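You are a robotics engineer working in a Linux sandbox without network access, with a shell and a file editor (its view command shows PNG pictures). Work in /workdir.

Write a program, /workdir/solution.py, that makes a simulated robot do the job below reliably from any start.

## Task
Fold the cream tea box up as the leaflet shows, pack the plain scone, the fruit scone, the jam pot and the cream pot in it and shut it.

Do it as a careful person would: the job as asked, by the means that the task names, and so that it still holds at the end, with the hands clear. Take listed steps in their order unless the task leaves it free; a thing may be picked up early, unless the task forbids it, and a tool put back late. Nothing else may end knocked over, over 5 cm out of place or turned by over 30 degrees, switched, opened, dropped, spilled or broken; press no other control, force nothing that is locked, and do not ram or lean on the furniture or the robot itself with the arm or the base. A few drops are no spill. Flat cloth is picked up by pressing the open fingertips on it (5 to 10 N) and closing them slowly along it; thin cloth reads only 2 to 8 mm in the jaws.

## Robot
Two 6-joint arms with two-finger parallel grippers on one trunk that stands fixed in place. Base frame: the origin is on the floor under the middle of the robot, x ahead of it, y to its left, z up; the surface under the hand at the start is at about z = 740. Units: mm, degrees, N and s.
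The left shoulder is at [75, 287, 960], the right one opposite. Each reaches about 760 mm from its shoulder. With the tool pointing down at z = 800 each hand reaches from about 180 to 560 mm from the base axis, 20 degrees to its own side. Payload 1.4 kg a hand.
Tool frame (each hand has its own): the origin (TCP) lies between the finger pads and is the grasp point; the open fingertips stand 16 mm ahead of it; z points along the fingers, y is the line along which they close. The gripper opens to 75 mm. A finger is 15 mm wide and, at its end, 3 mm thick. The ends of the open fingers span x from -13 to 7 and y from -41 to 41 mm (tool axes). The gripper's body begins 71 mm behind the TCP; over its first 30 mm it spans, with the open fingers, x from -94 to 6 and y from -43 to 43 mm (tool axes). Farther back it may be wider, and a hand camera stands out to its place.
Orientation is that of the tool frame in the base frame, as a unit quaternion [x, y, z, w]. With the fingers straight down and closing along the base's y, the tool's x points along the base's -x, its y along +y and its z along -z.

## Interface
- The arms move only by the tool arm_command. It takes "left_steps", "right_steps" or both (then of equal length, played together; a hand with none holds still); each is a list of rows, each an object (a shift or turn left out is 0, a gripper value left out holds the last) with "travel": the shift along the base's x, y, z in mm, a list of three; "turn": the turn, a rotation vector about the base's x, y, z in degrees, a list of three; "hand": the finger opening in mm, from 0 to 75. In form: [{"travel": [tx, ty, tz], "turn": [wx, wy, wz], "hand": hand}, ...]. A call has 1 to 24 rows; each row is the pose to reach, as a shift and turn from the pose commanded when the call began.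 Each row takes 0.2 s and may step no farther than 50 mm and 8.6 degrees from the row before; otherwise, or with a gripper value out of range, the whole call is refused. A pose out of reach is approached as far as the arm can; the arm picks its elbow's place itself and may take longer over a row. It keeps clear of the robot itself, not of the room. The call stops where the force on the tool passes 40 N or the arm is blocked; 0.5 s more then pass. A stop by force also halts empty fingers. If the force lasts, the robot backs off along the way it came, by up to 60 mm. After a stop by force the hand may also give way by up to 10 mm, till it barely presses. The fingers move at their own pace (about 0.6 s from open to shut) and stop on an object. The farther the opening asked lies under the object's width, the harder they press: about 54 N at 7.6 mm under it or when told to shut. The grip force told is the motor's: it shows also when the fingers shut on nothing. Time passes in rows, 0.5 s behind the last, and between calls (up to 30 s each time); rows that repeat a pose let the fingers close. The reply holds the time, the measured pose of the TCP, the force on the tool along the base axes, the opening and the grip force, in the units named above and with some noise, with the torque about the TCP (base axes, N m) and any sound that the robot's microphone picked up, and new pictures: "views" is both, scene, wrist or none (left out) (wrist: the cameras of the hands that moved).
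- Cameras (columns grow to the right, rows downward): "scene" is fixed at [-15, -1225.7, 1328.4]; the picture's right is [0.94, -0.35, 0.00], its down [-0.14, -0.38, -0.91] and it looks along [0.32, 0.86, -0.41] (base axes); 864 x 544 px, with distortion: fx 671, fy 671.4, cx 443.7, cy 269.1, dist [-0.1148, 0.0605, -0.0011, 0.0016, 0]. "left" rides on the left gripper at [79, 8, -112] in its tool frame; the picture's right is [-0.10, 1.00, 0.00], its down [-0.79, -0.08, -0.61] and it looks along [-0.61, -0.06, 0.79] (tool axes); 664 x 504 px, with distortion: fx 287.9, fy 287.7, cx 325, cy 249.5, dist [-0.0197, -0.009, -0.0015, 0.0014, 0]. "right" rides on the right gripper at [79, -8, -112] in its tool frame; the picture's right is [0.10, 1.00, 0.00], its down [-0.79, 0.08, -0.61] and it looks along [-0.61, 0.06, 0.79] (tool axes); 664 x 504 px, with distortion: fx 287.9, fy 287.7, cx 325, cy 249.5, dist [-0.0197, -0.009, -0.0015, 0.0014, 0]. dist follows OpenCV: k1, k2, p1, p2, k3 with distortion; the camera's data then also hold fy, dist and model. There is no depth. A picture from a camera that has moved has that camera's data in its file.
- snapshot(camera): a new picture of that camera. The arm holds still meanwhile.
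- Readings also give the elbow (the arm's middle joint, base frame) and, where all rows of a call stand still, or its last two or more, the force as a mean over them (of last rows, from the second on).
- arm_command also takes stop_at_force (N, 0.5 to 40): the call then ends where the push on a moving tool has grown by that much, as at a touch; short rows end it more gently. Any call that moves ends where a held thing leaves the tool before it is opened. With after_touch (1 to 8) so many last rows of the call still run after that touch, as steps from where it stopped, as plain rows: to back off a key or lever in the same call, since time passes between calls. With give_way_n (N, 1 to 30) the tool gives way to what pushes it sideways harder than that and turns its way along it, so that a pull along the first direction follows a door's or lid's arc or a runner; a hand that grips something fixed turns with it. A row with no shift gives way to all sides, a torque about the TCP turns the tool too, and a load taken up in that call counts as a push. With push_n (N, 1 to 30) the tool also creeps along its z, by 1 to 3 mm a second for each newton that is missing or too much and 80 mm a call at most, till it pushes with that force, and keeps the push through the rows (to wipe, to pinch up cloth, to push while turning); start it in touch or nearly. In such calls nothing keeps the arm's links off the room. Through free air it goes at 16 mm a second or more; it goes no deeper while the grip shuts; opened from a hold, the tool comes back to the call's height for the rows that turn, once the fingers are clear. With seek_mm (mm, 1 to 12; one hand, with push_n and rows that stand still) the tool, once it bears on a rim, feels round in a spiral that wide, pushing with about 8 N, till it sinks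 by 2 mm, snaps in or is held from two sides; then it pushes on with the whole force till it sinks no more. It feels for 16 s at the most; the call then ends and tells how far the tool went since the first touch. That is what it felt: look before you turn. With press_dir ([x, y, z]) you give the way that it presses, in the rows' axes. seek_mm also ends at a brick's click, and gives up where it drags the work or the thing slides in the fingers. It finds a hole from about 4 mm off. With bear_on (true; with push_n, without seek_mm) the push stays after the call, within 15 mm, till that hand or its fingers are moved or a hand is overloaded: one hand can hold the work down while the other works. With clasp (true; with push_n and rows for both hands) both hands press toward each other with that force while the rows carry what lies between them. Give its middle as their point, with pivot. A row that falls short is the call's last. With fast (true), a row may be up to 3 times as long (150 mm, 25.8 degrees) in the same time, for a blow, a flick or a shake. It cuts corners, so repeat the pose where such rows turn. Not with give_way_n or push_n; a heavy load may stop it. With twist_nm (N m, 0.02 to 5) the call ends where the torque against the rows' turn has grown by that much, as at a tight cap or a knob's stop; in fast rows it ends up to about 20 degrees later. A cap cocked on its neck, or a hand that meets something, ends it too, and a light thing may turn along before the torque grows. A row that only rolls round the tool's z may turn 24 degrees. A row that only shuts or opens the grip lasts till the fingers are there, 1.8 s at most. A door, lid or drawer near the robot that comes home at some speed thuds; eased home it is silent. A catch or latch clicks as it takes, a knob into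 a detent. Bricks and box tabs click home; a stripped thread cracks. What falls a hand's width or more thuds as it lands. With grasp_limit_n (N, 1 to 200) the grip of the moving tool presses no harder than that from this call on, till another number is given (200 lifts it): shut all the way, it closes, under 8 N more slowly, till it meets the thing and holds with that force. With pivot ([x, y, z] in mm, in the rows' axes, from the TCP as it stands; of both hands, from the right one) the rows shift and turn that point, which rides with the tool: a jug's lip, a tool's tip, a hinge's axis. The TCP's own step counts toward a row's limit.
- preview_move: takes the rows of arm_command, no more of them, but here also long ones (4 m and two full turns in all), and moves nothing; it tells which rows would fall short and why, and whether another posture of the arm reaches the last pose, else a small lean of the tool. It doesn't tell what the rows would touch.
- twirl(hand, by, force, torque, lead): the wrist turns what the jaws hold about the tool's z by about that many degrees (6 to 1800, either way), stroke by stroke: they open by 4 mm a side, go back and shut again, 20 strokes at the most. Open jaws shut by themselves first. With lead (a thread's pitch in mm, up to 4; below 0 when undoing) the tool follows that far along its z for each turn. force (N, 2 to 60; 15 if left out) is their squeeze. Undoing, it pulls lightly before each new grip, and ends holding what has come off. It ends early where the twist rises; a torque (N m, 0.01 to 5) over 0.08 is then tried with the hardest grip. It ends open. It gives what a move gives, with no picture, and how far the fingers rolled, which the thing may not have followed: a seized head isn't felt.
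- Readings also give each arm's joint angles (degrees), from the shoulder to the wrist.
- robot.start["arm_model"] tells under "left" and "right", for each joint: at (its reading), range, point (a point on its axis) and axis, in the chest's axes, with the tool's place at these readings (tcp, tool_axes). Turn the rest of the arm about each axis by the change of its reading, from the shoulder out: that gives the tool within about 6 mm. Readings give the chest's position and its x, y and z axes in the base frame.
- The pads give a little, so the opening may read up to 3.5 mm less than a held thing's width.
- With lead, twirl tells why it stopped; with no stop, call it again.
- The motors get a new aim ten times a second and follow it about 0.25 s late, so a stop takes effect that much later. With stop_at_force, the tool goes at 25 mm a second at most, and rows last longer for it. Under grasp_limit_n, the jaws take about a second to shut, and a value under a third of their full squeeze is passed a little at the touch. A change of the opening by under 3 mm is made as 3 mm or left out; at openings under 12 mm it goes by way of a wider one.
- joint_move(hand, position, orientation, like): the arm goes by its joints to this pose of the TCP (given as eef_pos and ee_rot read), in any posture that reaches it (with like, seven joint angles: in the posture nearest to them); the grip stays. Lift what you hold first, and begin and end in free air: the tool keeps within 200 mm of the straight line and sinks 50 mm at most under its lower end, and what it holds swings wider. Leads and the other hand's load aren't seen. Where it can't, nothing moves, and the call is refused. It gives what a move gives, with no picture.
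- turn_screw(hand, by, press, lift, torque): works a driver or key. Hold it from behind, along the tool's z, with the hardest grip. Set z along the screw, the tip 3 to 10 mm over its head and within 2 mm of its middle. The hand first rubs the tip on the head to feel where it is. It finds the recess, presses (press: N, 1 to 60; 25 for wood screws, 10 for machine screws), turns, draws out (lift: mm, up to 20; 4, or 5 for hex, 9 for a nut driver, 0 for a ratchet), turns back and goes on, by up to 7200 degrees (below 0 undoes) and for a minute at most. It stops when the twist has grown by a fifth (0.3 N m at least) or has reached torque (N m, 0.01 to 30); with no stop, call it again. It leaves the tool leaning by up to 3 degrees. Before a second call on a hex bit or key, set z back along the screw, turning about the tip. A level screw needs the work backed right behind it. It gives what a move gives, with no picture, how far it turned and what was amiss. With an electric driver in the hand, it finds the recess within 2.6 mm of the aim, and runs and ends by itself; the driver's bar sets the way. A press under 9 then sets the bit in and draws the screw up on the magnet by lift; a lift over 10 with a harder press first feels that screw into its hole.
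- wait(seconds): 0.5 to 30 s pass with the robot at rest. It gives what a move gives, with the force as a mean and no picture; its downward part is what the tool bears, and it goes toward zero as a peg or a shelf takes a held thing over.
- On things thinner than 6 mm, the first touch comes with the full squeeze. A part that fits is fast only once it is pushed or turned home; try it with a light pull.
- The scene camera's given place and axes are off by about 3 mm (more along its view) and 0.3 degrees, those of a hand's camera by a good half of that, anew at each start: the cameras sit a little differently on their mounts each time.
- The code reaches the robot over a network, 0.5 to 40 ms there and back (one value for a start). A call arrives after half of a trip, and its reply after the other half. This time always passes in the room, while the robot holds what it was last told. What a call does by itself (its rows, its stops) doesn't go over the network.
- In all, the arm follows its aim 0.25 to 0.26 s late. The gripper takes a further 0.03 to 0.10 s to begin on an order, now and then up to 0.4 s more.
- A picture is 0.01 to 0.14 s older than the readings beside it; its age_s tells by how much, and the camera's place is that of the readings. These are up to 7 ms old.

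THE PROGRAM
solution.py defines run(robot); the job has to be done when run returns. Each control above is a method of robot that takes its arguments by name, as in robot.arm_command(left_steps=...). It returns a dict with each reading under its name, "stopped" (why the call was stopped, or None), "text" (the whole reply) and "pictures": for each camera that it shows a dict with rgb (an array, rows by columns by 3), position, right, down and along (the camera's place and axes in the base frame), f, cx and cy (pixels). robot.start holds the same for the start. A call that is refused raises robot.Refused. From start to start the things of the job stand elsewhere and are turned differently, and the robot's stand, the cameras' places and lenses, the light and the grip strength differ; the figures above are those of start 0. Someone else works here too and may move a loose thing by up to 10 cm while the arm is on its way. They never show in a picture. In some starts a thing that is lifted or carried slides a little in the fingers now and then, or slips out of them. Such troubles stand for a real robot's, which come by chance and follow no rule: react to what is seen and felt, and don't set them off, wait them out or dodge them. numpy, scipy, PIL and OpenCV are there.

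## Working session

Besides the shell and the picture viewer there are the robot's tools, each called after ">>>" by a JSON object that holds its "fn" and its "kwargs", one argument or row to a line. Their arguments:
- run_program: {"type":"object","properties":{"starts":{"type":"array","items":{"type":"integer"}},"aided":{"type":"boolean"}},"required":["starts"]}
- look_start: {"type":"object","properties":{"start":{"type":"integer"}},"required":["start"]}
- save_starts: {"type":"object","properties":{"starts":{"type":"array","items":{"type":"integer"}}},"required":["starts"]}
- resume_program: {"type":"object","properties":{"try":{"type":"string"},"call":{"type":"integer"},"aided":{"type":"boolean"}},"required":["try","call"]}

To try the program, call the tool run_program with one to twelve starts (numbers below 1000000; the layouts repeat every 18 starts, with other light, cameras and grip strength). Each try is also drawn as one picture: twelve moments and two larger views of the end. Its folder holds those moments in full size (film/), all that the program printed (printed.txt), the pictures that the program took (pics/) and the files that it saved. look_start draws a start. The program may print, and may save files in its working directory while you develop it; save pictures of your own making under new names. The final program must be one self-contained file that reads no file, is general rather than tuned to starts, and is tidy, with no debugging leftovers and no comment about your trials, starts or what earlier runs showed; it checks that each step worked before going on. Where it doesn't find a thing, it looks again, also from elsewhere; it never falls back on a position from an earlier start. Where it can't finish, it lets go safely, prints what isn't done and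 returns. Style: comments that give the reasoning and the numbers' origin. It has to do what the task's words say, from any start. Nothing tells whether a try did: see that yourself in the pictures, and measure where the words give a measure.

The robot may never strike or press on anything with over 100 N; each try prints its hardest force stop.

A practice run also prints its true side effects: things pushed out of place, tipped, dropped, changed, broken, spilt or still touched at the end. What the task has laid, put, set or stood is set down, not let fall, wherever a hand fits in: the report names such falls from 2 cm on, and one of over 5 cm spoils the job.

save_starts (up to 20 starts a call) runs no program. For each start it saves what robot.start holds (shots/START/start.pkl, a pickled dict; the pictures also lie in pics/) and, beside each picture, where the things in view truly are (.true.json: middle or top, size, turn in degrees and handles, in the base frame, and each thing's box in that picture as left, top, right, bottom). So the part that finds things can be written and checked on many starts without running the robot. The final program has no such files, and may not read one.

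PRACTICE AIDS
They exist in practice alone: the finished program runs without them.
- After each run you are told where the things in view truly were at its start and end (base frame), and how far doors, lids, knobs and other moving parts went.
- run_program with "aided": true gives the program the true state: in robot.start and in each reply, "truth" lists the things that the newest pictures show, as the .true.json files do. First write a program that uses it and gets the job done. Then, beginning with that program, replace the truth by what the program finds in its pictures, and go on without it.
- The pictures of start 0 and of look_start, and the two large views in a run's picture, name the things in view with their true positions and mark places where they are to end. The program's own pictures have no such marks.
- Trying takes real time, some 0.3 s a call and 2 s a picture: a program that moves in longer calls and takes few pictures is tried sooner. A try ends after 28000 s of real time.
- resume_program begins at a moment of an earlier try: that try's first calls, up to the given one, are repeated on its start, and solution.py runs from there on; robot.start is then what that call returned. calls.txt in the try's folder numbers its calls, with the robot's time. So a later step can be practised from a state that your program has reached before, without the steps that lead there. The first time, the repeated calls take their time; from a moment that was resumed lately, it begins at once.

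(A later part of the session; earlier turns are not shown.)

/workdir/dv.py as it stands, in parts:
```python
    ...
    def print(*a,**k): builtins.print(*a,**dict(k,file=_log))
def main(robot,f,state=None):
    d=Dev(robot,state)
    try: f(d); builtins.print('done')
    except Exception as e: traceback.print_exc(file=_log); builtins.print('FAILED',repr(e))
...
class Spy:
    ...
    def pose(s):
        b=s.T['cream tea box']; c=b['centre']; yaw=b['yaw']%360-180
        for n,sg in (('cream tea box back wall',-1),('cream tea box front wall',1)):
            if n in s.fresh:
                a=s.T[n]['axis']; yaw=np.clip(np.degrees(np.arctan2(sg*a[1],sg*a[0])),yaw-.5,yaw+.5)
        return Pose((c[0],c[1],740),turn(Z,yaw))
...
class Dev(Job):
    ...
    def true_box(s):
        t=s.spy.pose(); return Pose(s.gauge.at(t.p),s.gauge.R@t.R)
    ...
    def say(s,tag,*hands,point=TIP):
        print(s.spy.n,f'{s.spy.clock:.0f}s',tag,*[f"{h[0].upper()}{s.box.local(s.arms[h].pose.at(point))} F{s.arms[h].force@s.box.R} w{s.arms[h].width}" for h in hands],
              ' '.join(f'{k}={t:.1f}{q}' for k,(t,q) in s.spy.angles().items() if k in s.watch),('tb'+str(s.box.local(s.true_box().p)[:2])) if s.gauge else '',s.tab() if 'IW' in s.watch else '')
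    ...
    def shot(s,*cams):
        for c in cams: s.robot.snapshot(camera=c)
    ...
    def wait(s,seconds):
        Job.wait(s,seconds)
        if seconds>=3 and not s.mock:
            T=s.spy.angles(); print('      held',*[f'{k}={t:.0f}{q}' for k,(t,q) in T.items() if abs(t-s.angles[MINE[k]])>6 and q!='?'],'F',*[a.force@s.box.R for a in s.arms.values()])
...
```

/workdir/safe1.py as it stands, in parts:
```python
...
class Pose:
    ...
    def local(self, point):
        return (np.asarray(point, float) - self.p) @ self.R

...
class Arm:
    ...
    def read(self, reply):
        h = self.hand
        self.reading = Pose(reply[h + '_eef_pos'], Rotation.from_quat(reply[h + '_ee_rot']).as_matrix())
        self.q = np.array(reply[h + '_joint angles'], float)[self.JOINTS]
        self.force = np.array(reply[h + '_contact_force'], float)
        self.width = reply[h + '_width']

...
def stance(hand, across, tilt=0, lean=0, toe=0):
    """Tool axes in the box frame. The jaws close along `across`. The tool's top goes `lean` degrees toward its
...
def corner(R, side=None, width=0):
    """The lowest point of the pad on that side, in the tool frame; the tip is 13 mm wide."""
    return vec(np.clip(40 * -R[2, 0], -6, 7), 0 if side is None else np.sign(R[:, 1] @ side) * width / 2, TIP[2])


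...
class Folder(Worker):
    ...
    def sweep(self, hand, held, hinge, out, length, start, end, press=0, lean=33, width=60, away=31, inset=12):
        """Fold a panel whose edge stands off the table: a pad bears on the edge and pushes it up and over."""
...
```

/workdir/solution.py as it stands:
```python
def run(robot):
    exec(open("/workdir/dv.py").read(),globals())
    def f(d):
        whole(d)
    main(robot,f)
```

>>> {"fn": "run_program", "kwargs": {
  "starts": [128,130,131,133,134,137],
  "aided": true
}}

```text
start 128: the program ran to its end; ended at 959 s after 587 calls; force stops 1, the hardest at 41 N; side effects: none; picture: runs/085_start128/film.png
truly, at the start (base frame, mm): cream tea box middle [458.0, 111.0, 741.0], turned 142.0 degrees; plain scone middle [541.0, 491.0, 760.0], turned 151.0 degrees; cream tea box inside top [457.0, 109.0, 743.0], turned 142.0 degrees; fruit scone middle [620.0, 447.0, 760.0], turned -169.0 degrees; jam pot middle [561.0, -283.0, 760.0], turned 177.0 degrees; cream pot middle [555.0, -373.0, 759.0], turned 177.0 degrees; preserves tray middle [558.0, -328.0, 745.0], turned 177.0 degrees; cream tea box right front ear middle [443.0, 264.0, 741.0], turned to 0.0 degrees (shut 90.0, open 0.0); cream tea box lid flap middle [263.0, -140.0, 741.0], turned to 0.0 degrees (shut 90.0, open 0.0); cream tea box left lid wing middle [399.0, -121.0, 741.0], turned to 0.0 degrees (shut 90.0, open 0.0); cream tea box right side middle [374.0, 175.0, 741.0], turned to 0.0 degrees (shut 90.0, open 0.0); scone tray middle [580.0, 469.0, 745.0], turned -119.0 degrees
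truly, at the end (base frame, mm): cream tea box middle [385.0, 33.0, 741.0], turned 178.0 degrees; cream tea box inside top [385.0, 31.0, 743.0], turned 178.0 degrees; cream tea box wall top middle [388.0, 119.0, 785.0], turned to 87.0 degrees (shut 90.0, open 0.0); cream tea box right lid wing middle [305.0, 32.0, 765.0], turned to 88.0 degrees (shut 90.0, open 0.0); cream tea box right side middle [301.0, 37.0, 763.0], turned to 89.6 degrees (shut 90.0, open 0.0); cream tea box lid middle [385.0, 26.0, 781.0], turned to 95.0 degrees (shut 90.0, open 0.0); cream tea box inner wall middle [388.0, 115.0, 764.0], turned to 92.0 degrees (shut 90.0, open 0.0); cream tea box front wall middle [389.0, 122.0, 763.0], turned to 89.3 degrees (shut 90.0, open 0.0); cream tea box lid flap middle [388.0, 111.0, 761.0], turned to 84.6 degrees (shut 90.0, open 0.0); cream tea box right back ear middle [322.0, -50.0, 763.0], turned to 89.3 degrees (shut 90.0, open 0.0); cream tea box back wall middle [381.0, -57.0, 763.0], turned to 87.2 degrees (shut 90.0, open 0.0); cream tea box left side middle [469.0, 30.0, 763.0], turned to 90.3 degrees (shut 90.0, open 0.0); preserves tray middle [559.0, -332.0, 745.0], turned 177.0 degrees
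truly, parts that move: cream tea box right front ear turns from 90 (shut) to 0 (open) degrees: 0 at the start, -26.4 to 140.7 on the way, 89.5 at the end; cream tea box lid flap turns from 90 (shut) to 0 (open) degrees: 0 at the start, 0 to 123.3 on the way, 84.6 at the end; cream tea box left lid wing turns from 90 (shut) to 0 (open) degrees: 0 at the start, 0 to 153.9 on the way, 91.7 at the end; cream tea box right side turns from 90 (shut) to 0 (open) degrees: 0 at the start, -1.7 to 145.5 on the way, 89.6 at the end; cream tea box right back ear turns from 90 (shut) to 0 (open) degrees: 0 at the start, -26.4 to 147.9 on the way, 89.3 at the end; cream tea box lid turns from 90 (shut) to 0 (open) degrees: -0 at the start, -8.9 to 95.1 on the way, 95 at the end; cream tea box back wall turns from 90 (shut) to 0 (open) degrees: -0 at the start, -25.9 to 90.7 on the way, 87.2 at the end; cream tea box right lid wing turns from 90 (shut) to 0 (open) degrees: 0 at the start, -0.1 to 148.2 on the way, 88 at the end
done

start 130: the program ran to its end; ended at 650 s after 370 calls; force stops 0; side effects: none; picture: runs/085_start130/film.png
truly, at the start (base frame, mm): cream tea box middle [501.0, -10.0, 741.0], turned 169.0 degrees; plain scone middle [432.0, 343.0, 760.0], turned 156.0 degrees; cream tea box inside top [501.0, -12.0, 743.0], turned 169.0 degrees; fruit scone middle [514.0, 307.0, 760.0], turned -164.0 degrees; jam pot middle [502.0, -493.0, 760.0], turned -45.0 degrees; cream pot middle [565.0, -429.0, 759.0], turned -45.0 degrees; cream tea box right side middle [398.0, 9.0, 741.0], turned to 0.0 degrees (shut 90.0, open 0.0); cream tea box right front ear middle [419.0, 120.0, 741.0], turned to -0.0 degrees (shut 90.0, open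 0.0); cream tea box right back ear middle [377.0, -99.0, 741.0], turned to 0.0 degrees (shut 90.0, open 0.0); cream tea box front wall middle [522.0, 98.0, 741.0], turned to -0.0 degrees (shut 90.0, open 0.0); cream tea box wall top middle [527.0, 123.0, 741.0], turned to 0.0 degrees (shut 90.0, open 0.0); cream tea box inner wall middle [531.0, 147.0, 741.0], turned to 0.0 degrees (shut 90.0, open 0.0); cream tea box back wall middle [481.0, -119.0, 741.0], turned to -0.0 degrees (shut 90.0, open 0.0); cream tea box right lid wing middle [366.0, -208.0, 741.0], turned to 0.0 degrees (shut 90.0, open 0.0); cream tea box lid flap middle [442.0, -322.0, 741.0], turned to 0.0 degrees (shut 90.0, open 0.0); scone tray middle [473.0, 325.0, 745.0], turned -114.0 degrees
truly, at the end (base frame, mm): cream tea box middle [388.0, 42.0, 741.0], turned 179.0 degrees; plain scone middle [432.0, 343.0, 760.0], turned 156.0 degrees; cream tea box inside top [388.0, 40.0, 743.0], turned 179.0 degrees; fruit scone middle [514.0, 307.0, 760.0], turned -164.0 degrees; jam pot middle [502.0, -493.0, 760.0], turned -45.0 degrees; cream pot middle [565.0, -429.0, 759.0], turned -45.0 degrees; cream tea box wall top middle [389.0, 128.0, 785.0], turned to 88.9 degrees (shut 90.0, open 0.0); cream tea box right side middle [303.0, 43.0, 763.0], turned to 89.3 degrees (shut 90.0, open 0.0); cream tea box right lid wing middle [293.0, -176.0, 754.0], turned to 48.3 degrees (shut 90.0, open 0.0); cream tea box inner wall middle [389.0, 124.0, 763.0], turned to 90.2 degrees (shut 90.0, open 0.0); cream tea box front wall middle [389.0, 131.0, 763.0], turned to 89.3 degrees (shut 90.0, open 0.0); cream tea box right back ear middle [326.0, -44.0, 763.0], turned to 88.3 degrees (shut 90.0,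 open 0.0); cream tea box lid middle [384.0, -174.0, 742.0], turned to -0.2 degrees (shut 90.0, open 0.0); cream tea box left side middle [472.0, 40.0, 763.0], turned to 90.0 degrees (shut 90.0, open 0.0); cream tea box left back ear middle [446.0, -43.0, 763.0], turned to 95.3 degrees (shut 90.0, open 0.0); cream tea box back wall middle [386.0, -69.0, 742.0], turned to 0.1 degrees (shut 90.0, open 0.0)
truly, parts that move: cream tea box right side turns from 90 (shut) to 0 (open) degrees: 0 at the start, -1.7 to 147.1 on the way, 89.3 at the end; cream tea box right front ear turns from 90 (shut) to 0 (open) degrees: -0 at the start, -30.5 to 142.3 on the way, 89.5 at the end; cream tea box right back ear turns from 90 (shut) to 0 (open) degrees: 0 at the start, -30.4 to 149.4 on the way, 88.3 at the end; cream tea box front wall turns from 90 (shut) to 0 (open) degrees: -0 at the start, -0.1 to 90.3 on the way, 89.3 at the end; cream tea box wall top turns from 90 (shut) to 0 (open) degrees: 0 at the start, -0.2 to 97.5 on the way, 88.9 at the end; cream tea box inner wall turns from 90 (shut) to 0 (open) degrees: 0 at the start, 0 to 110.4 on the way, 90.2 at the end; cream tea box back wall turns from 90 (shut) to 0 (open) degrees: -0 at the start, -1.1 to 15.6 on the way, 0.1 at the end; cream tea box right lid wing turns from 90 (shut) to 0 (open) degrees: 0 at the start, 0 to 69.7 on the way, 48.3 at the end
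FAILED Trouble('could not fold the near wing')

start 131: the program ran to its end; ended at 657 s after 354 calls; force stops 0; side effects: none; picture: runs/085_start131/film.png
truly, at the start (base frame, mm): cream tea box middle [485.0, -126.0, 741.0], turned -176.0 degrees; plain scone middle [474.0, 262.0, 760.0], turned 147.0 degrees; cream tea box inside top [485.0, -128.0, 743.0], turned -176.0 degrees; fruit scone middle [550.0, 213.0, 760.0], turned -173.0 degrees; jam pot middle [330.0, -477.0, 760.0], turned -113.0 degrees; cream pot middle [413.0, -512.0, 759.0], turned -113.0 degrees; cream tea box right back ear middle [387.0, -242.0, 741.0], turned to 0.0 degrees (shut 90.0, open 0.0); cream tea box right side middle [379.0, -133.0, 741.0], turned to 0.0 degrees (shut 90.0, open 0.0); cream tea box right lid wing middle [403.0, -351.0, 741.0], turned to 0.0 degrees (shut 90.0, open 0.0); cream tea box back wall middle [492.0, -237.0, 741.0], turned to -0.0 degrees (shut 90.0, open 0.0); cream tea box lid middle [498.0, -342.0, 741.0], turned to 0.0 degrees (shut 90.0, open 0.0); scone tray middle [512.0, 237.0, 745.0], turned -123.0 degrees; cream tea box right front ear middle [372.0, -20.0, 741.0], turned to -0.0 degrees (shut 90.0, open 0.0); preserves tray middle [372.0, -494.0, 745.0], turned -113.0 degrees; cream tea box lid flap middle [505.0, -443.0, 741.0], turned to 0.0 degrees (shut 90.0, open 0.0); cream tea box front wall middle [478.0, -15.0, 741.0], turned to -0.0 degrees (shut 90.0, open 0.0)
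truly, at the end (base frame, mm): cream tea box middle [387.0, 42.0, 741.0], turned 178.0 degrees; plain scone middle [474.0, 262.0, 760.0], turned 147.0 degrees; cream tea box inside top [387.0, 40.0, 743.0], turned 178.0 degrees; fruit scone middle [550.0, 213.0, 760.0], turned -173.0 degrees; jam pot middle [330.0, -477.0, 760.0], turned -113.0 degrees; cream pot middle [413.0, -512.0, 759.0], turned -113.0 degrees; cream tea box wall top middle [390.0, 128.0, 785.0], turned to 88.7 degrees (shut 90.0, open 0.0); cream tea box right side middle [303.0, 45.0, 763.0], turned to 89.3 degrees (shut 90.0, open 0.0); cream tea box right lid wing middle [291.0, -174.0, 754.0], turned to 49.1 degrees (shut 90.0, open 0.0); cream tea box right front ear middle [333.0, 130.0, 763.0], turned to 89.5 degrees (shut 90.0, open 0.0); cream tea box inner wall middle [390.0, 124.0, 764.0], turned to 90.4 degrees (shut 90.0, open 0.0); cream tea box front wall middle [390.0, 131.0, 763.0], turned to 89.3 degrees (shut 90.0, open 0.0); cream tea box right back ear middle [325.0, -42.0, 763.0], turned to 89.9 degrees (shut 90.0, open 0.0); cream tea box lid middle [381.0, -174.0, 741.0], turned to 0.0 degrees (shut 90.0, open 0.0); cream tea box left side middle [471.0, 40.0, 763.0], turned to 90.5 degrees (shut 90.0, open 0.0); cream tea box left back ear middle [444.0, -43.0, 763.0], turned to 94.2 degrees (shut 90.0, open 0.0)
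truly, parts that move: cream tea box right back ear turns from 90 (shut) to 0 (open) degrees: 0 at the start, -27.1 to 152 on the way, 89.9 at the end; cream tea box right side turns from 90 (shut) to 0 (open) degrees: 0 at the start, -0.1 to 145.7 on the way, 89.3 at the end; cream tea box right lid wing turns from 90 (shut) to 0 (open) degrees: 0 at the start, 0 to 69.6 on the way, 49.1 at the end; cream tea box back wall turns from 90 (shut) to 0 (open) degrees: -0 at the start, -1.8 to 14.8 on the way, -0 at the end; cream tea box lid turns from 90 (shut) to 0 (open) degrees: 0 at the start, -0.3 to 1.7 on the way, 0 at the end; cream tea box right front ear turns from 90 (shut) to 0 (open) degrees: -0 at the start, -27.1 to 141.4 on the way, 89.5 at the end; cream tea box lid flap turns from 90 (shut) to 0 (open) degrees: 0 at the start, 0 to 0.3 on the way, 0.2 at the end; cream tea box front wall turns from 90 (shut) to 0 (open) degrees: -0 at the start, -0.1 to 90.4 on the way, 89.3 at the end
FAILED Trouble('could not fold the near wing')

start 133: the program ran to its end; ended at 684 s after 387 calls; force stops 0; side effects: none; picture: runs/085_start133/film.png
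truly, at the start (base frame, mm): cream tea box middle [340.0, 103.0, 741.0], turned 167.0 degrees; plain scone middle [405.0, 417.0, 760.0], turned -111.0 degrees; cream tea box inside top [340.0, 101.0, 743.0], turned 167.0 degrees; fruit scone middle [437.0, 501.0, 760.0], turned -71.0 degrees; jam pot middle [389.0, -357.0, 760.0], turned -66.0 degrees; cream pot middle [471.0, -321.0, 759.0], turned -66.0 degrees; cream tea box lid middle [290.0, -107.0, 741.0], turned to 0.0 degrees (shut 90.0, open 0.0); cream tea box right front ear middle [264.0, 237.0, 741.0], turned to -0.0 degrees (shut 90.0, open 0.0); cream tea box right lid wing middle [196.0, -88.0, 741.0], turned to 0.0 degrees (shut 90.0, open 0.0); cream tea box wall top middle [372.0, 235.0, 741.0], turned to 0.0 degrees (shut 90.0, open 0.0); cream tea box front wall middle [366.0, 211.0, 741.0], turned to -0.0 degrees (shut 90.0, open 0.0); cream tea box inner wall middle [378.0, 259.0, 741.0], turned to 0.0 degrees (shut 90.0, open 0.0); cream tea box back wall middle [314.0, -5.0, 741.0], turned to -0.0 degrees (shut 90.0, open 0.0); cream tea box right back ear middle [212.0, 21.0, 741.0], turned to 0.0 degrees (shut 90.0, open 0.0); cream tea box lid flap middle [266.0, -205.0, 741.0], turned to 0.0 degrees (shut 90.0, open 0.0); cream tea box left lid wing middle [382.0, -132.0, 741.0], turned to 0.0 degrees (shut 90.0, open 0.0)
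truly, at the end (base frame, mm): cream tea box middle [376.0, 79.0, 741.0], turned 179.0 degrees; plain scone middle [405.0, 417.0, 760.0], turned -111.0 degrees; cream tea box inside top [376.0, 77.0, 743.0], turned 179.0 degrees; fruit scone middle [437.0, 501.0, 760.0], turned -71.0 degrees; jam pot middle [389.0, -357.0, 760.0], turned -66.0 degrees; cream pot middle [471.0, -321.0, 759.0], turned -66.0 degrees; cream tea box wall top middle [378.0, 165.0, 785.0], turned to 88.5 degrees (shut 90.0, open 0.0); cream tea box right side middle [291.0, 81.0, 763.0], turned to 89.0 degrees (shut 90.0, open 0.0); cream tea box right lid wing middle [280.0, -138.0, 754.0], turned to 49.6 degrees (shut 90.0, open 0.0); cream tea box right front ear middle [320.0, 166.0, 763.0], turned to 89.5 degrees (shut 90.0, open 0.0); cream tea box inner wall middle [378.0, 161.0, 764.0], turned to 90.5 degrees (shut 90.0, open 0.0); cream tea box front wall middle [378.0, 168.0, 763.0], turned to 89.3 degrees (shut 90.0, open 0.0); cream tea box lid middle [371.0, -138.0, 742.0], turned to -0.2 degrees (shut 90.0, open 0.0); cream tea box right back ear middle [314.0, -7.0, 763.0], turned to 87.4 degrees (shut 90.0, open 0.0); cream tea box left side middle [460.0, 77.0, 763.0], turned to 90.0 degrees (shut 90.0, open 0.0); cream tea box lid flap middle [368.0, -239.0, 742.0], turned to 0.2 degrees (shut 90.0, open 0.0)
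truly, parts that move: cream tea box lid turns from 90 (shut) to 0 (open) degrees: 0 at the start, -1.1 to 1.2 on the way, -0.2 at the end; cream tea box right front ear turns from 90 (shut) to 0 (open) degrees: -0 at the start, -22.7 to 140.6 on the way, 89.5 at the end; cream tea box right lid wing turns from 90 (shut) to 0 (open) degrees: 0 at the start, 0 to 70.4 on the way, 49.6 at the end; cream tea box wall top turns from 90 (shut) to 0 (open) degrees: 0 at the start, 0 to 97.5 on the way, 88.5 at the end; cream tea box front wall turns from 90 (shut) to 0 (open) degrees: -0 at the start, -0.2 to 90 on the way, 89.3 at the end; cream tea box inner wall turns from 90 (shut) to 0 (open) degrees: 0 at the start, 0 to 108.9 on the way, 90.5 at the end; cream tea box back wall turns from 90 (shut) to 0 (open) degrees: -0 at the start, -0.3 to 15.5 on the way, 0.2 at the end; cream tea box right back ear turns from 90 (shut) to 0 (open) degrees: 0 at the start, -22.7 to 147.9 on the way, 87.4 at the end
FAILED Trouble('could not fold the near wing')

start 134: the program ran to its end; ended at 908 s after 560 calls; force stops 0; side effects: none; picture: runs/085_start134/film.png
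truly, at the start (base frame, mm): cream tea box middle [409.0, -40.0, 741.0], turned 176.0 degrees; plain scone middle [533.0, 341.0, 760.0], turned 171.0 degrees; cream tea box inside top [409.0, -42.0, 743.0], turned 176.0 degrees; fruit scone middle [622.0, 327.0, 760.0], turned -149.0 degrees; jam pot middle [615.0, -461.0, 760.0], turned 111.0 degrees; cream pot middle [531.0, -493.0, 759.0], turned 111.0 degrees; cream tea box right back ear middle [297.0, -143.0, 741.0], turned to 0.0 degrees (shut 90.0, open 0.0); cream tea box right lid wing middle [299.0, -253.0, 741.0], turned to 0.0 degrees (shut 90.0, open 0.0); cream tea box back wall middle [402.0, -151.0, 741.0], turned to -0.0 degrees (shut 90.0, open 0.0); cream tea box lid middle [395.0, -256.0, 741.0], turned to -0.0 degrees (shut 90.0, open 0.0); cream tea box right side middle [304.0, -34.0, 741.0], turned to -0.0 degrees (shut 90.0, open 0.0); cream tea box lid flap middle [389.0, -357.0, 741.0], turned to 0.0 degrees (shut 90.0, open 0.0); cream tea box left lid wing middle [491.0, -265.0, 741.0], turned to 0.0 degrees (shut 90.0, open 0.0); cream tea box left back ear middle [507.0, -157.0, 741.0], turned to 0.0 degrees (shut 90.0, open 0.0); cream tea box right front ear middle [311.0, 79.0, 741.0], turned to -0.0 degrees (shut 90.0, open 0.0); cream tea box left side middle [515.0, -47.0, 741.0], turned to 0.0 degrees (shut 90.0, open 0.0)
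truly, at the end (base frame, mm): cream tea box inside top [397.0, 24.0, 743.0], turned 178.0 degrees; cream tea box lid middle [397.0, 19.0, 781.0], turned to 95.0 degrees (shut 90.0, open 0.0); cream tea box right lid wing middle [317.0, 24.0, 765.0], turned to 87.5 degrees (shut 90.0, open 0.0); cream tea box wall top middle [400.0, 112.0, 785.0], turned to 88.4 degrees (shut 90.0, open 0.0); cream tea box right side middle [313.0, 29.0, 763.0], turned to 89.6 degrees (shut 90.0, open 0.0); cream tea box inner wall middle [400.0, 108.0, 764.0], turned to 90.6 degrees (shut 90.0, open 0.0); cream tea box lid flap middle [400.0, 104.0, 761.0], turned to 84.5 degrees (shut 90.0, open 0.0); cream tea box front wall middle [400.0, 115.0, 763.0], turned to 89.3 degrees (shut 90.0, open 0.0); cream tea box right back ear middle [335.0, -58.0, 763.0], turned to 89.3 degrees (shut 90.0, open 0.0); cream tea box back wall middle [394.0, -64.0, 763.0], turned to 87.2 degrees (shut 90.0, open 0.0); cream tea box left lid wing middle [476.0, 19.0, 765.0], turned to 90.4 degrees (shut 90.0, open 0.0); cream tea box left side middle [481.0, 23.0, 763.0], turned to 90.4 degrees (shut 90.0, open 0.0); preserves tray middle [573.0, -477.0, 745.0], turned 111.0 degrees; scone tray middle [578.0, 334.0, 745.0], turned -99.0 degrees; box leaflet middle [764.0, -14.0, 873.0], turned -88.0 degrees
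truly, parts that move: cream tea box right back ear turns from 90 (shut) to 0 (open) degrees: 0 at the start, -30.7 to 146.6 on the way, 89.3 at the end; cream tea box right lid wing turns from 90 (shut) to 0 (open) degrees: 0 at the start, -0.1 to 145.2 on the way, 87.5 at the end; cream tea box back wall turns from 90 (shut) to 0 (open) degrees: -0 at the start, -24.1 to 90.7 on the way, 87.2 at the end; cream tea box lid turns from 90 (shut) to 0 (open) degrees: -0 at the start, -8.8 to 95.1 on the way, 95 at the end; cream tea box right side turns from 90 (shut) to 0 (open) degrees: -0 at the start, -1.4 to 147.2 on the way, 89.6 at the end; cream tea box lid flap turns from 90 (shut) to 0 (open) degrees: 0 at the start, 0 to 121.7 on the way, 84.5 at the end; cream tea box left lid wing turns from 90 (shut) to 0 (open) degrees: 0 at the start, 0 to 152.6 on the way, 90.4 at the end; cream tea box left back ear turns from 90 (shut) to 0 (open) degrees: 0 at the start, -27.9 to 157 on the way, 89.4 at the end
done

start 137: the program ran to its end; ended at 753 s after 439 calls; force stops 1, the hardest at 43 N; side effects: none; picture: runs/085_start137/film.png
truly, at the start (base frame, mm): cream tea box middle [479.0, 52.0, 741.0], turned 150.0 degrees; plain scone middle [481.0, 409.0, 760.0], turned -23.0 degrees; cream tea box inside top [478.0, 51.0, 743.0], turned 150.0 degrees; fruit scone middle [398.0, 444.0, 760.0], turned 17.0 degrees; jam pot middle [559.0, -417.0, 760.0], turned -17.0 degrees; cream pot middle [585.0, -331.0, 759.0], turned -17.0 degrees; cream tea box lid middle [370.0, -135.0, 741.0], turned to 0.0 degrees (shut 90.0, open 0.0); cream tea box lid flap middle [319.0, -222.0, 741.0], turned to 0.0 degrees (shut 90.0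, open 0.0); cream tea box left lid wing middle [451.0, -186.0, 741.0], turned to 0.0 degrees (shut 90.0, open 0.0); cream tea box right side middle [388.0, 105.0, 741.0], turned to 0.0 degrees (shut 90.0, open 0.0); cream tea box right front ear middle [445.0, 203.0, 741.0], turned to -0.0 degrees (shut 90.0, open 0.0); cream tea box right lid wing middle [286.0, -88.0, 741.0], turned to 0.0 degrees (shut 90.0, open 0.0); cream tea box back wall middle [423.0, -44.0, 741.0], turned to -0.0 degrees (shut 90.0, open 0.0); cream tea box left back ear middle [514.0, -96.0, 741.0], turned to 0.0 degrees (shut 90.0, open 0.0); cream tea box right back ear middle [333.0, 10.0, 741.0], turned to 0.0 degrees (shut 90.0, open 0.0); cream tea box front wall middle [535.0, 148.0, 741.0], turned to -0.0 degrees (shut 90.0, open 0.0)
truly, at the end (base frame, mm): cream tea box middle [397.0, 28.0, 741.0], turned -176.0 degrees; plain scone middle [481.0, 409.0, 760.0], turned -23.0 degrees; cream tea box inside top [397.0, 26.0, 743.0], turned -176.0 degrees; fruit scone middle [398.0, 444.0, 760.0], turned 17.0 degrees; jam pot middle [559.0, -417.0, 760.0], turned -17.0 degrees; cream pot middle [585.0, -331.0, 759.0], turned -17.0 degrees; cream tea box wall top middle [391.0, 113.0, 785.0], turned to 85.2 degrees (shut 90.0, open 0.0); cream tea box right side middle [313.0, 21.0, 763.0], turned to 89.1 degrees (shut 90.0, open 0.0); cream tea box right front ear middle [334.0, 109.0, 763.0], turned to 89.5 degrees (shut 90.0, open 0.0); cream tea box inner wall middle [391.0, 110.0, 764.0], turned to 93.8 degrees (shut 90.0, open 0.0); cream tea box left lid wing middle [499.0, -185.0, 757.0], turned to 67.0 degrees (shut 90.0, open 0.0); cream tea box front wall middle [391.0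, 117.0, 763.0], turned to 89.3 degrees (shut 90.0, open 0.0); cream tea box lid middle [413.0, -188.0, 741.0], turned to -0.0 degrees (shut 90.0, open 0.0); cream tea box right back ear middle [343.0, -63.0, 763.0], turned to 87.1 degrees (shut 90.0, open 0.0); cream tea box right lid wing middle [333.0, -197.0, 758.0], turned to 87.7 degrees (shut 90.0, open 0.0); cream tea box left front ear middle [447.0, 117.0, 762.0], turned to 89.6 degrees (shut 90.0, open 0.0)
truly, parts that move: cream tea box lid turns from 90 (shut) to 0 (open) degrees: 0 at the start, -0.3 to 12.3 on the way, -0 at the end; cream tea box lid flap turns from 90 (shut) to 0 (open) degrees: 0 at the start, 0 to 0.1 on the way, 0.1 at the end; cream tea box left lid wing turns from 90 (shut) to 0 (open) degrees: 0 at the start, 0 to 141 on the way, 67 at the end; cream tea box right side turns from 90 (shut) to 0 (open) degrees: 0 at the start, -2.6 to 145.5 on the way, 89.1 at the end; cream tea box right front ear turns from 90 (shut) to 0 (open) degrees: -0 at the start, -26.5 to 139.4 on the way, 89.5 at the end; cream tea box right lid wing turns from 90 (shut) to 0 (open) degrees: 0 at the start, 0 to 147.6 on the way, 87.7 at the end; cream tea box back wall turns from 90 (shut) to 0 (open) degrees: -0 at the start, -10.4 to 14.5 on the way, -0 at the end; cream tea box left back ear turns from 90 (shut) to 0 (open) degrees: 0 at the start, -27.4 to 157.3 on the way, 93.2 at the end
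FAILED Trouble('could not fold the far wing')
```

```bash
cd /workdir; for s in 130 131 133; do python3 lg.py 085_start$s 255 | cut -c1-2600; echo; done; python3 lg.py 085_start137 330
```

```text
257 i [84 85] (429,42) -0.3 | held RW=39 | 276 i [86 86] (432,38) -0.6 RW=12/16 | 276 SWEEP right 34 12 144 | 276 HAUL [395 44] | 290 i [86 91] (395,44) 0.4 RW=7/16 | 294 a [78 76] (395,43) 0.2 RW=17/16 | held RW=61 | 306 i [86 84] (395,45) 0.2 RW=51/52 | 306 SWEEP right 34 51 144 | held RW=61 | 322 i [85 84] (394,44) -0.1 | 322 SWEEP right 34 49 144 | held RW=61 | 338 i [85 84] (394,44) -0.2 | 338 SWEEP right 34 50 144 | held RW=61 | 354 i [86 85] (395,44) -0.5 | 354 SWEEP right 34 50 144 | 358 a [69 69] (395,43) -0.7 FL=0/0 | held RW=61 | 370 i [88 84] (395,43) -0.7 RW=47/48 | whole(d) | <run_path>.Trouble: could not fold the near wing

255 i [68 78] (380,49) -0.2 RS=90/89 | 259 a [76 67] (381,49) -0.2 RBE=93/90 | held RW=38 | 274 i [67 69] (383,46) -0.4 LS=90/91 RBE=90/90 RW=11/15 | 274 SWEEP right 34 11 144 | 278 a [86 64] (383,46) -0.6 RW=16/15 | held RW=60 | 290 i [63 70] (383,46) -0.4 RW=48/49 | 290 SWEEP right 34 48 144 | held RW=60 | 306 i [64 69] (383,46) -0.5 | 306 SWEEP right 34 49 144 | held RW=60 | 322 i [63 71] (383,45) -0.7 | 322 SWEEP right 34 48 144 | held RW=60 | 338 i [61 70] (383,45) -0.9 | 338 SWEEP right 34 48 144 | held RW=60 | 354 i [65 73] (384,44) -1.2 | whole(d) | <run_path>.Trouble: could not fold the near wing

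256 i [64 62] (362,81) -0.2 RS=89/89 RFE=86/90 LFE=87/90 FW=90/89 WT=83/81 IW=106/98 | 256 SEAT | 260 a [78 63] (362,80) -0.3 IW=106/98 LW=6/1? | 268 i [64 66] (362,80) -0.2 RFE=90/90 LFE=90/90 WT=88/89 IW=91/90 | 268 EARS right [1, -1] 146 | 272 a [86 56] box[363.1 80 ] -0.1 LW=3/1 | ! 276 ['the right forearm leant on something, up to 6 N'] | held LBE=159 | held RBE=148 LBE=94 | 288 i [64 70] (362,79) -0.3 RBE=88/88 LBE=94/94? | 288 TIP left 1 0 43 | 292 a [75 53] (362,80) -0.3 RBE=90/88? | held RW=38 | 307 i [61 69] (364,79) -0.4 LS=90/90 RBE=88/88 RW=10/15 | 307 SWEEP right 34 10 144 | 311 a [89 64] (364,78) -0.5 RW=16/15 | held RW=65 | 323 i [61 68] (364,78) -0.3 RW=50/51 | 323 SWEEP right 34 50 144 | held RW=65 | 339 i [61 68] (364,78) -0.5 | 339 SWEEP right 34 49 144 | held RW=65 | 355 i [61 70] (364,78) -0.8 | 355 SWEEP right 34 51 144 | held RW=65 | 371 i [62 68] (364,77) -1.0 | 371 SWEEP right 34 49 144 | held RW=65 | 387 i [62 68] (363,77) -1.2 | whole(d) | <run_path>.Trouble: could not fold the near wing

held BW=-10 LID=12 LW=35 | 343 i [84 87] (419,33) 1.0 LW=18/14 | 343 SWEEP right 34 18 144 | 343 HAUL [383 38] | 347 a [82 87] (418,32) 1.0 RW=92/88 LW=20/14 | 357 i [86 86] (384,38) 0.6 RW=88/88 LW=16/14? | 361 a [79 62] (384,36) 0.6 RW=85/88 | held LW=141 | 373 i [86 87] (388,35) -2.4 RW=88/88 LW=82/84 | 373 SWEEP right 34 82 147 | 377 a [69 74] (387,34) -2.5 RW=86/88 | held | 389 i [91 87] (388,33) -1.1 RW=88/88 LW=63/67 | 389 SWEEP right 34 63 144 | 393 a [66 64] (388,32) -1.1 RW=85/88 LW=66/67 | held LW=84 | 405 i [88 89] (390,31) 0.7 RW=88/88 LW=63/67 | 405 SWEEP right 34 63 144 | 411 a [70 62] (389,30) 0.6 RW=85/88 LW=66/67 | held LW=84 | 423 i [87 90] (391,27) 2.6 RW=88/88 LW=63/67 | 423 SWEEP right 34 63 144 | 427 a [71 62] (391,26) 2.6 LW=66/67 | held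 LW=84 | 439 i [90 89] (391,25) 3.9 LW=63/67 | whole(d) | <run_path>.Trouble: could not fold the far wing
```

```bash
cd /workdir; grep -n -A14 "^274" runs/085_start131/log.txt | head -40; sed -n 272,292p runs/085_start131/calls.txt | cut -c1-260; python3 lg.py 085_start134 | tr '|' '\n' | grep -n -B2 -A4 "RW=1" | head -30
```

```text
59:274 486s    inspect  [67 69] box[383.6  46.7] -0.4 err[ 4.4 -4.4] -0.7 LS=90/91 RBE=90/90 RW=11/15
60:274 486s SWEEP right 34 11 144
61-278 490s    approach  [86 64] box[383.8  46.1] -0.6 err[ 4.7 -5. ] -0.8 RW=16/15
62-      held RW=60 F [ 0.6  0.7 25.8] [-0.7 -0.2  0.6]
63-290 520s    inspect  [63 70] box[383.7  46.7] -0.4 err[ 4.5 -3.4] -0.6 RW=48/49
64-290 520s SWEEP right 34 48 144
65-294 524s    approach  [71 73] box[384.   45.8] -0.6 err[ 4.8 -4.3] -0.9
66-      held RW=60 F [ 1.3  0.5 25.1] [-0.6 -0.1  0. ]
67-306 554s    inspect  [64 69] box[383.8  46.1] -0.5 err[ 4.6 -4. ] -0.8
68-306 554s SWEEP right 34 49 144
69-310 558s    approach  [72 73] box[384.   45.2] -0.8 err[ 4.8 -4.9] -1.0
70-      held RW=60 F [ 0.6  1.3 25.7] [-0.3 -0.5  0.9]
71-322 589s    inspect  [63 71] box[383.5  45.6] -0.7 err[ 4.3 -3.5] -1.0
72-322 589s SWEEP right 34 48 144
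73-326 593s    approach  [75 70] box[383.9  44.7] -0.9 err[ 4.8 -4.4] -1.2
74-      held RW=60 F [ 1.1  1.1 25.2] [-0.2 -1.1  0.4]
272 485.6 s arm_command
273 485.6 s snapshot
274 485.7 s snapshot
275 486.3 s preview_move
276 489.9 s arm_command
277 489.9 s snapshot
278 489.9 s snapshot
279 492.8 s arm_command
280 493.8 s arm_command
281 497.1 s arm_command
282 500.5 s arm_command
283 511.0 s wait
284 513.0 s arm_command
285 515.3 s arm_command
286 516.5 s arm_command
287 516.5 s preview_move
288 520.1 s arm_command
289 520.1 s snapshot
290 520.1 s snapshot
291 520.8 s preview_move
292 524.4 s arm_command
48- 258 i [85 86] (417,27) 0.3 
49- held RW=39 
50: 277 i [88 82] (420,24) 0.1 LS=90/91 RW=11/14 
51- 277 SWEEP right 34 11 144 
52: 281 a [80 67] (421,23) -0.0 RW=16/14 
53: held RW=145 
54- 293 i [90 80] box[419.5 23 ] 1.3 RW=87/86 
55- 293 TIP left -1 0 43 
56- held BW=-11 LID=12 LW=34 
57- 312 i [80 89] (422,22) 1.7 LW=18/14 
```

```bash
cd /workdir; cat > t1.py <<'E'
def run(robot):
    exec(open("/workdir/dv.py").read(),globals())
    def f(d):
        d.watch=('RW',); mv=d.move; n=[0]
        def move(goals,**k):
            g=goals.get('right')
            if isinstance(g,list) and len(g)==10:
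                for p in g:
                    mv({'right':p},**k); d.wait(.5); d.shot('right'); a=d.arms['right']; R=stance('right',-X,10,33)
                    d.say('aim'+str(d.box.local(a.aim.at(corner(R,-X,34))))+' tl'+str(d.true_box().local(a.pose.at(corner(R,-X,34)))),'right',point=corner(R,-X,34))
                d.shot('scene','left')
            else: mv(goals,**k)
        d.move=move
        d.sweep('right', (30, -178), (-79.5, -268), -X, 33.5, 16, 144, width=34, away=42, inset=8)
        print(d.arms['right'].fault,d.arms['left'].fault)
    main(robot,f,'085_start131')
E
cp t1.py solution.py
```

```text
(no output)
```

>>> {"fn": "resume_program", "kwargs": {
  "try": "085_start131",
  "call": 274,
  "aided": true
}}

```text
start 131: the program ran to its end; ended at 532 s after 43 calls; force stops 0; side effects: none; picture: runs/086_start131/film.png
truly, at the start (base frame, mm): cream tea box middle [485.0, -126.0, 741.0], turned -176.0 degrees; plain scone middle [474.0, 262.0, 760.0], turned 147.0 degrees; cream tea box inside top [485.0, -128.0, 743.0], turned -176.0 degrees; fruit scone middle [550.0, 213.0, 760.0], turned -173.0 degrees; jam pot middle [330.0, -477.0, 760.0], turned -113.0 degrees; cream pot middle [413.0, -512.0, 759.0], turned -113.0 degrees; cream tea box right back ear middle [387.0, -242.0, 741.0], turned to 0.0 degrees (shut 90.0, open 0.0); cream tea box right side middle [379.0, -133.0, 741.0], turned to 0.0 degrees (shut 90.0, open 0.0); cream tea box right lid wing middle [403.0, -351.0, 741.0], turned to 0.0 degrees (shut 90.0, open 0.0); cream tea box back wall middle [492.0, -237.0, 741.0], turned to -0.0 degrees (shut 90.0, open 0.0); cream tea box lid middle [498.0, -342.0, 741.0], turned to 0.0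 degrees (shut 90.0, open 0.0); scone tray middle [512.0, 237.0, 745.0], turned -123.0 degrees; cream tea box right front ear middle [372.0, -20.0, 741.0], turned to -0.0 degrees (shut 90.0, open 0.0); preserves tray middle [372.0, -494.0, 745.0], turned -113.0 degrees; cream tea box lid flap middle [505.0, -443.0, 741.0], turned to 0.0 degrees (shut 90.0, open 0.0); cream tea box front wall middle [478.0, -15.0, 741.0], turned to -0.0 degrees (shut 90.0, open 0.0)
truly, at the end (base frame, mm): cream tea box middle [386.0, 44.0, 742.0], turned 180.0 degrees; plain scone middle [474.0, 262.0, 760.0], turned 147.0 degrees; fruit scone middle [550.0, 213.0, 760.0], turned -173.0 degrees; jam pot middle [330.0, -477.0, 760.0], turned -113.0 degrees; cream pot middle [413.0, -512.0, 759.0], turned -113.0 degrees; cream tea box right lid wing middle [294.0, -175.0, 754.0], turned to 46.8 degrees (shut 90.0, open 0.0); cream tea box lid middle [384.0, -172.0, 741.0], turned to 0.1 degrees (shut 90.0, open 0.0); cream tea box back wall middle [385.0, -67.0, 742.0], turned to -0.1 degrees (shut 90.0, open 0.0); cream tea box left back ear middle [445.0, -40.0, 763.0], turned to 94.3 degrees (shut 90.0, open 0.0); cream tea box left lid wing middle [480.0, -176.0, 742.0], turned to 1.1 degrees (shut 90.0, open 0.0); cream tea box lid flap middle [384.0, -273.0, 742.0], turned to 0.2 degrees (shut 90.0, open 0.0); cream tea box right back ear middle [325.0, -41.0, 763.0], turned to 90.0 degrees (shut 90.0, open 0.0); cream tea box left side middle [469.0, 44.0, 763.0], turned to 90.6 degrees (shut 90.0, open 0.0); cream tea box right side middle [301.0, 45.0, 763.0], turned to 89.4 degrees (shut 90.0, open 0.0); cream tea box inner wall middle [386.0, 126.0, 763.0], turned to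 90.3 degrees (shut 90.0, open 0.0); cream tea box wall top middle [386.0, 130.0, 785.0], turned to 88.7 degrees (shut 90.0, open 0.0)
truly, parts that move: cream tea box right back ear turns from 90 (shut) to 0 (open) degrees: 0 at the start, -27.1 to 152 on the way, 90 at the end; cream tea box right side turns from 90 (shut) to 0 (open) degrees: 0 at the start, -0.1 to 145.7 on the way, 89.4 at the end; cream tea box right lid wing turns from 90 (shut) to 0 (open) degrees: 0 at the start, 0 to 103.2 on the way, 46.8 at the end; cream tea box back wall turns from 90 (shut) to 0 (open) degrees: -0 at the start, -1.8 to 14.8 on the way, -0.1 at the end; cream tea box lid turns from 90 (shut) to 0 (open) degrees: 0 at the start, -0.3 to 1.7 on the way, 0.1 at the end; cream tea box right front ear turns from 90 (shut) to 0 (open) degrees: -0 at the start, -27.1 to 141.4 on the way, 89.5 at the end; cream tea box lid flap turns from 90 (shut) to 0 (open) degrees: 0 at the start, 0 to 0.3 on the way, 0.2 at the end; cream tea box front wall turns from 90 (shut) to 0 (open) degrees: -0 at the start, -0.1 to 90.4 on the way, 89.3 at the end
done
```

```bash
cd /workdir; cut -c1-220 runs/086_start131/log.txt; ls runs/086_start131/pics | head -30
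```

```text
resumed inspect 485.6 485.7
274 486s SWEEP right 34 16 144
278 490s    approach  [86 60] box[383.8  46.2] -0.6 err[ 4.6 -4.9] -0.8 RS=90/89 LS=90/91 RFE=90/90? LFE=90/90? RBE=90/90 LBE=94/94 FW=89/89? WT=88/89? IW=91/90 RW=16/15
284 499s aim[ -48.4 -264.6   25.8] tl[-105.4 -269.5   11.3] R[-103.6 -267.2   11.3] F[-9.  -0.8 -0.3] w34.8 RW=26.3 tb[-4.7  4.8] 
287 501s aim[ -46.8 -266.    31.1] tl[-102.  -269.5   17.6] R[-100.1 -267.    17.6] F[-9.4 -0.7 -1.4] w34.8 RW=38.7 tb[-4.7  4.8] 
290 503s aim[ -44.4 -267.3   35. ] tl[ -96.3 -270.4   22.7] R[ -95.1 -268.    22.7] F[-9.5 -0.5 -0.1] w34.6 RW=49.8 tb[-5.7  4.8] 
293 504s aim[ -42.8 -267.4   37.8] tl[ -80.3 -270.2   28.8] R[ -79.1 -267.3   28.8] F[-6.5 -1.7  0.7] w34.4 RW=82.5 tb[-5.7  4.8] 
296 506s aim[ -40.  -267.6   38.7] tl[ -76.9 -269.4   29.4] R[ -73.3 -268.1   29.4] F[-7.5 -0.1 -1.7] w34.4 RW=92.9 tb[-5.7  3.8] 
299 508s aim[ -35.8 -267.9   37.5] tl[ -71.7 -269.8   29.2] R[ -68.2 -268.3   29.2] F[-6.9  0.  -0.9] w34.4 RW=103.2 tb[-5.7  3.8] 
302 510s aim[ -28.9 -269.    37.6] tl[ -36.2 -269.8   36.9] R[ -32.7 -267.1   36.9] F[-0.5  0.3 -0.4] w33.9 RW=58.4 tb[-5.7  3.8] 
305 512s aim[ -24.7 -270.7   34.4] tl[ -29.  -272.6   34.7] R[ -25.4 -269.7   34.7] F[-0.4 -0.2  1.2] w33.9 RW=58.4 tb[-5.7  3.8] 
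308 514s aim[ -28.1 -272.1   27.8] tl[ -32.6 -274.9   27.9] R[ -28.8 -272.    27.9] F[-0.4  0.3  0.8] w33.9 RW=58.4 tb[-5.7  3.8] 
311 516s aim[ -34.9 -273.2   19.8] tl[ -38.  -275.5   20.2] R[ -34.3 -272.8   20.2] F[-1.4  0.6  0.8] w33.9 RW=58.4 tb[-5.7  3.8] 
      held RW=58 F [ 0.4  1.  25. ] [-0.5 -0.6  0.7]
[ 0.7 -1.3 -0.1 -2.2  1.4 -1.4  0.1  0.2  1.3  0.5 -5.3  3.3  0.5  1.   1.2  0.3 -1.6  1.3 -1.1 -0.1 -0.  -0.1] [-0.6 -0.5 -0.1  2.1  1.2 -2.3  0.   0.2  0.9  0.3  5.7 -4.6 -0.4 -0.1 -1.1  0.7 -0.4  1.  -0.9 -0.  -0.1 -0
317_right.json
317_right.png
320_left.json
320_left.png
321_right.json
321_right.png
327_right.json
327_right.png
330_right.json
330_right.png
333_right.json
333_right.png
337_right.json
337_right.png
340_right.json
340_right.png
343_right.json
343_right.png
346_right.json
346_right.png
349_right.json
349_right.png
352_right.json
352_right.png
355_right.json
355_right.png
356_scene.json
356_scene.png
357_left.json
357_left.png
```

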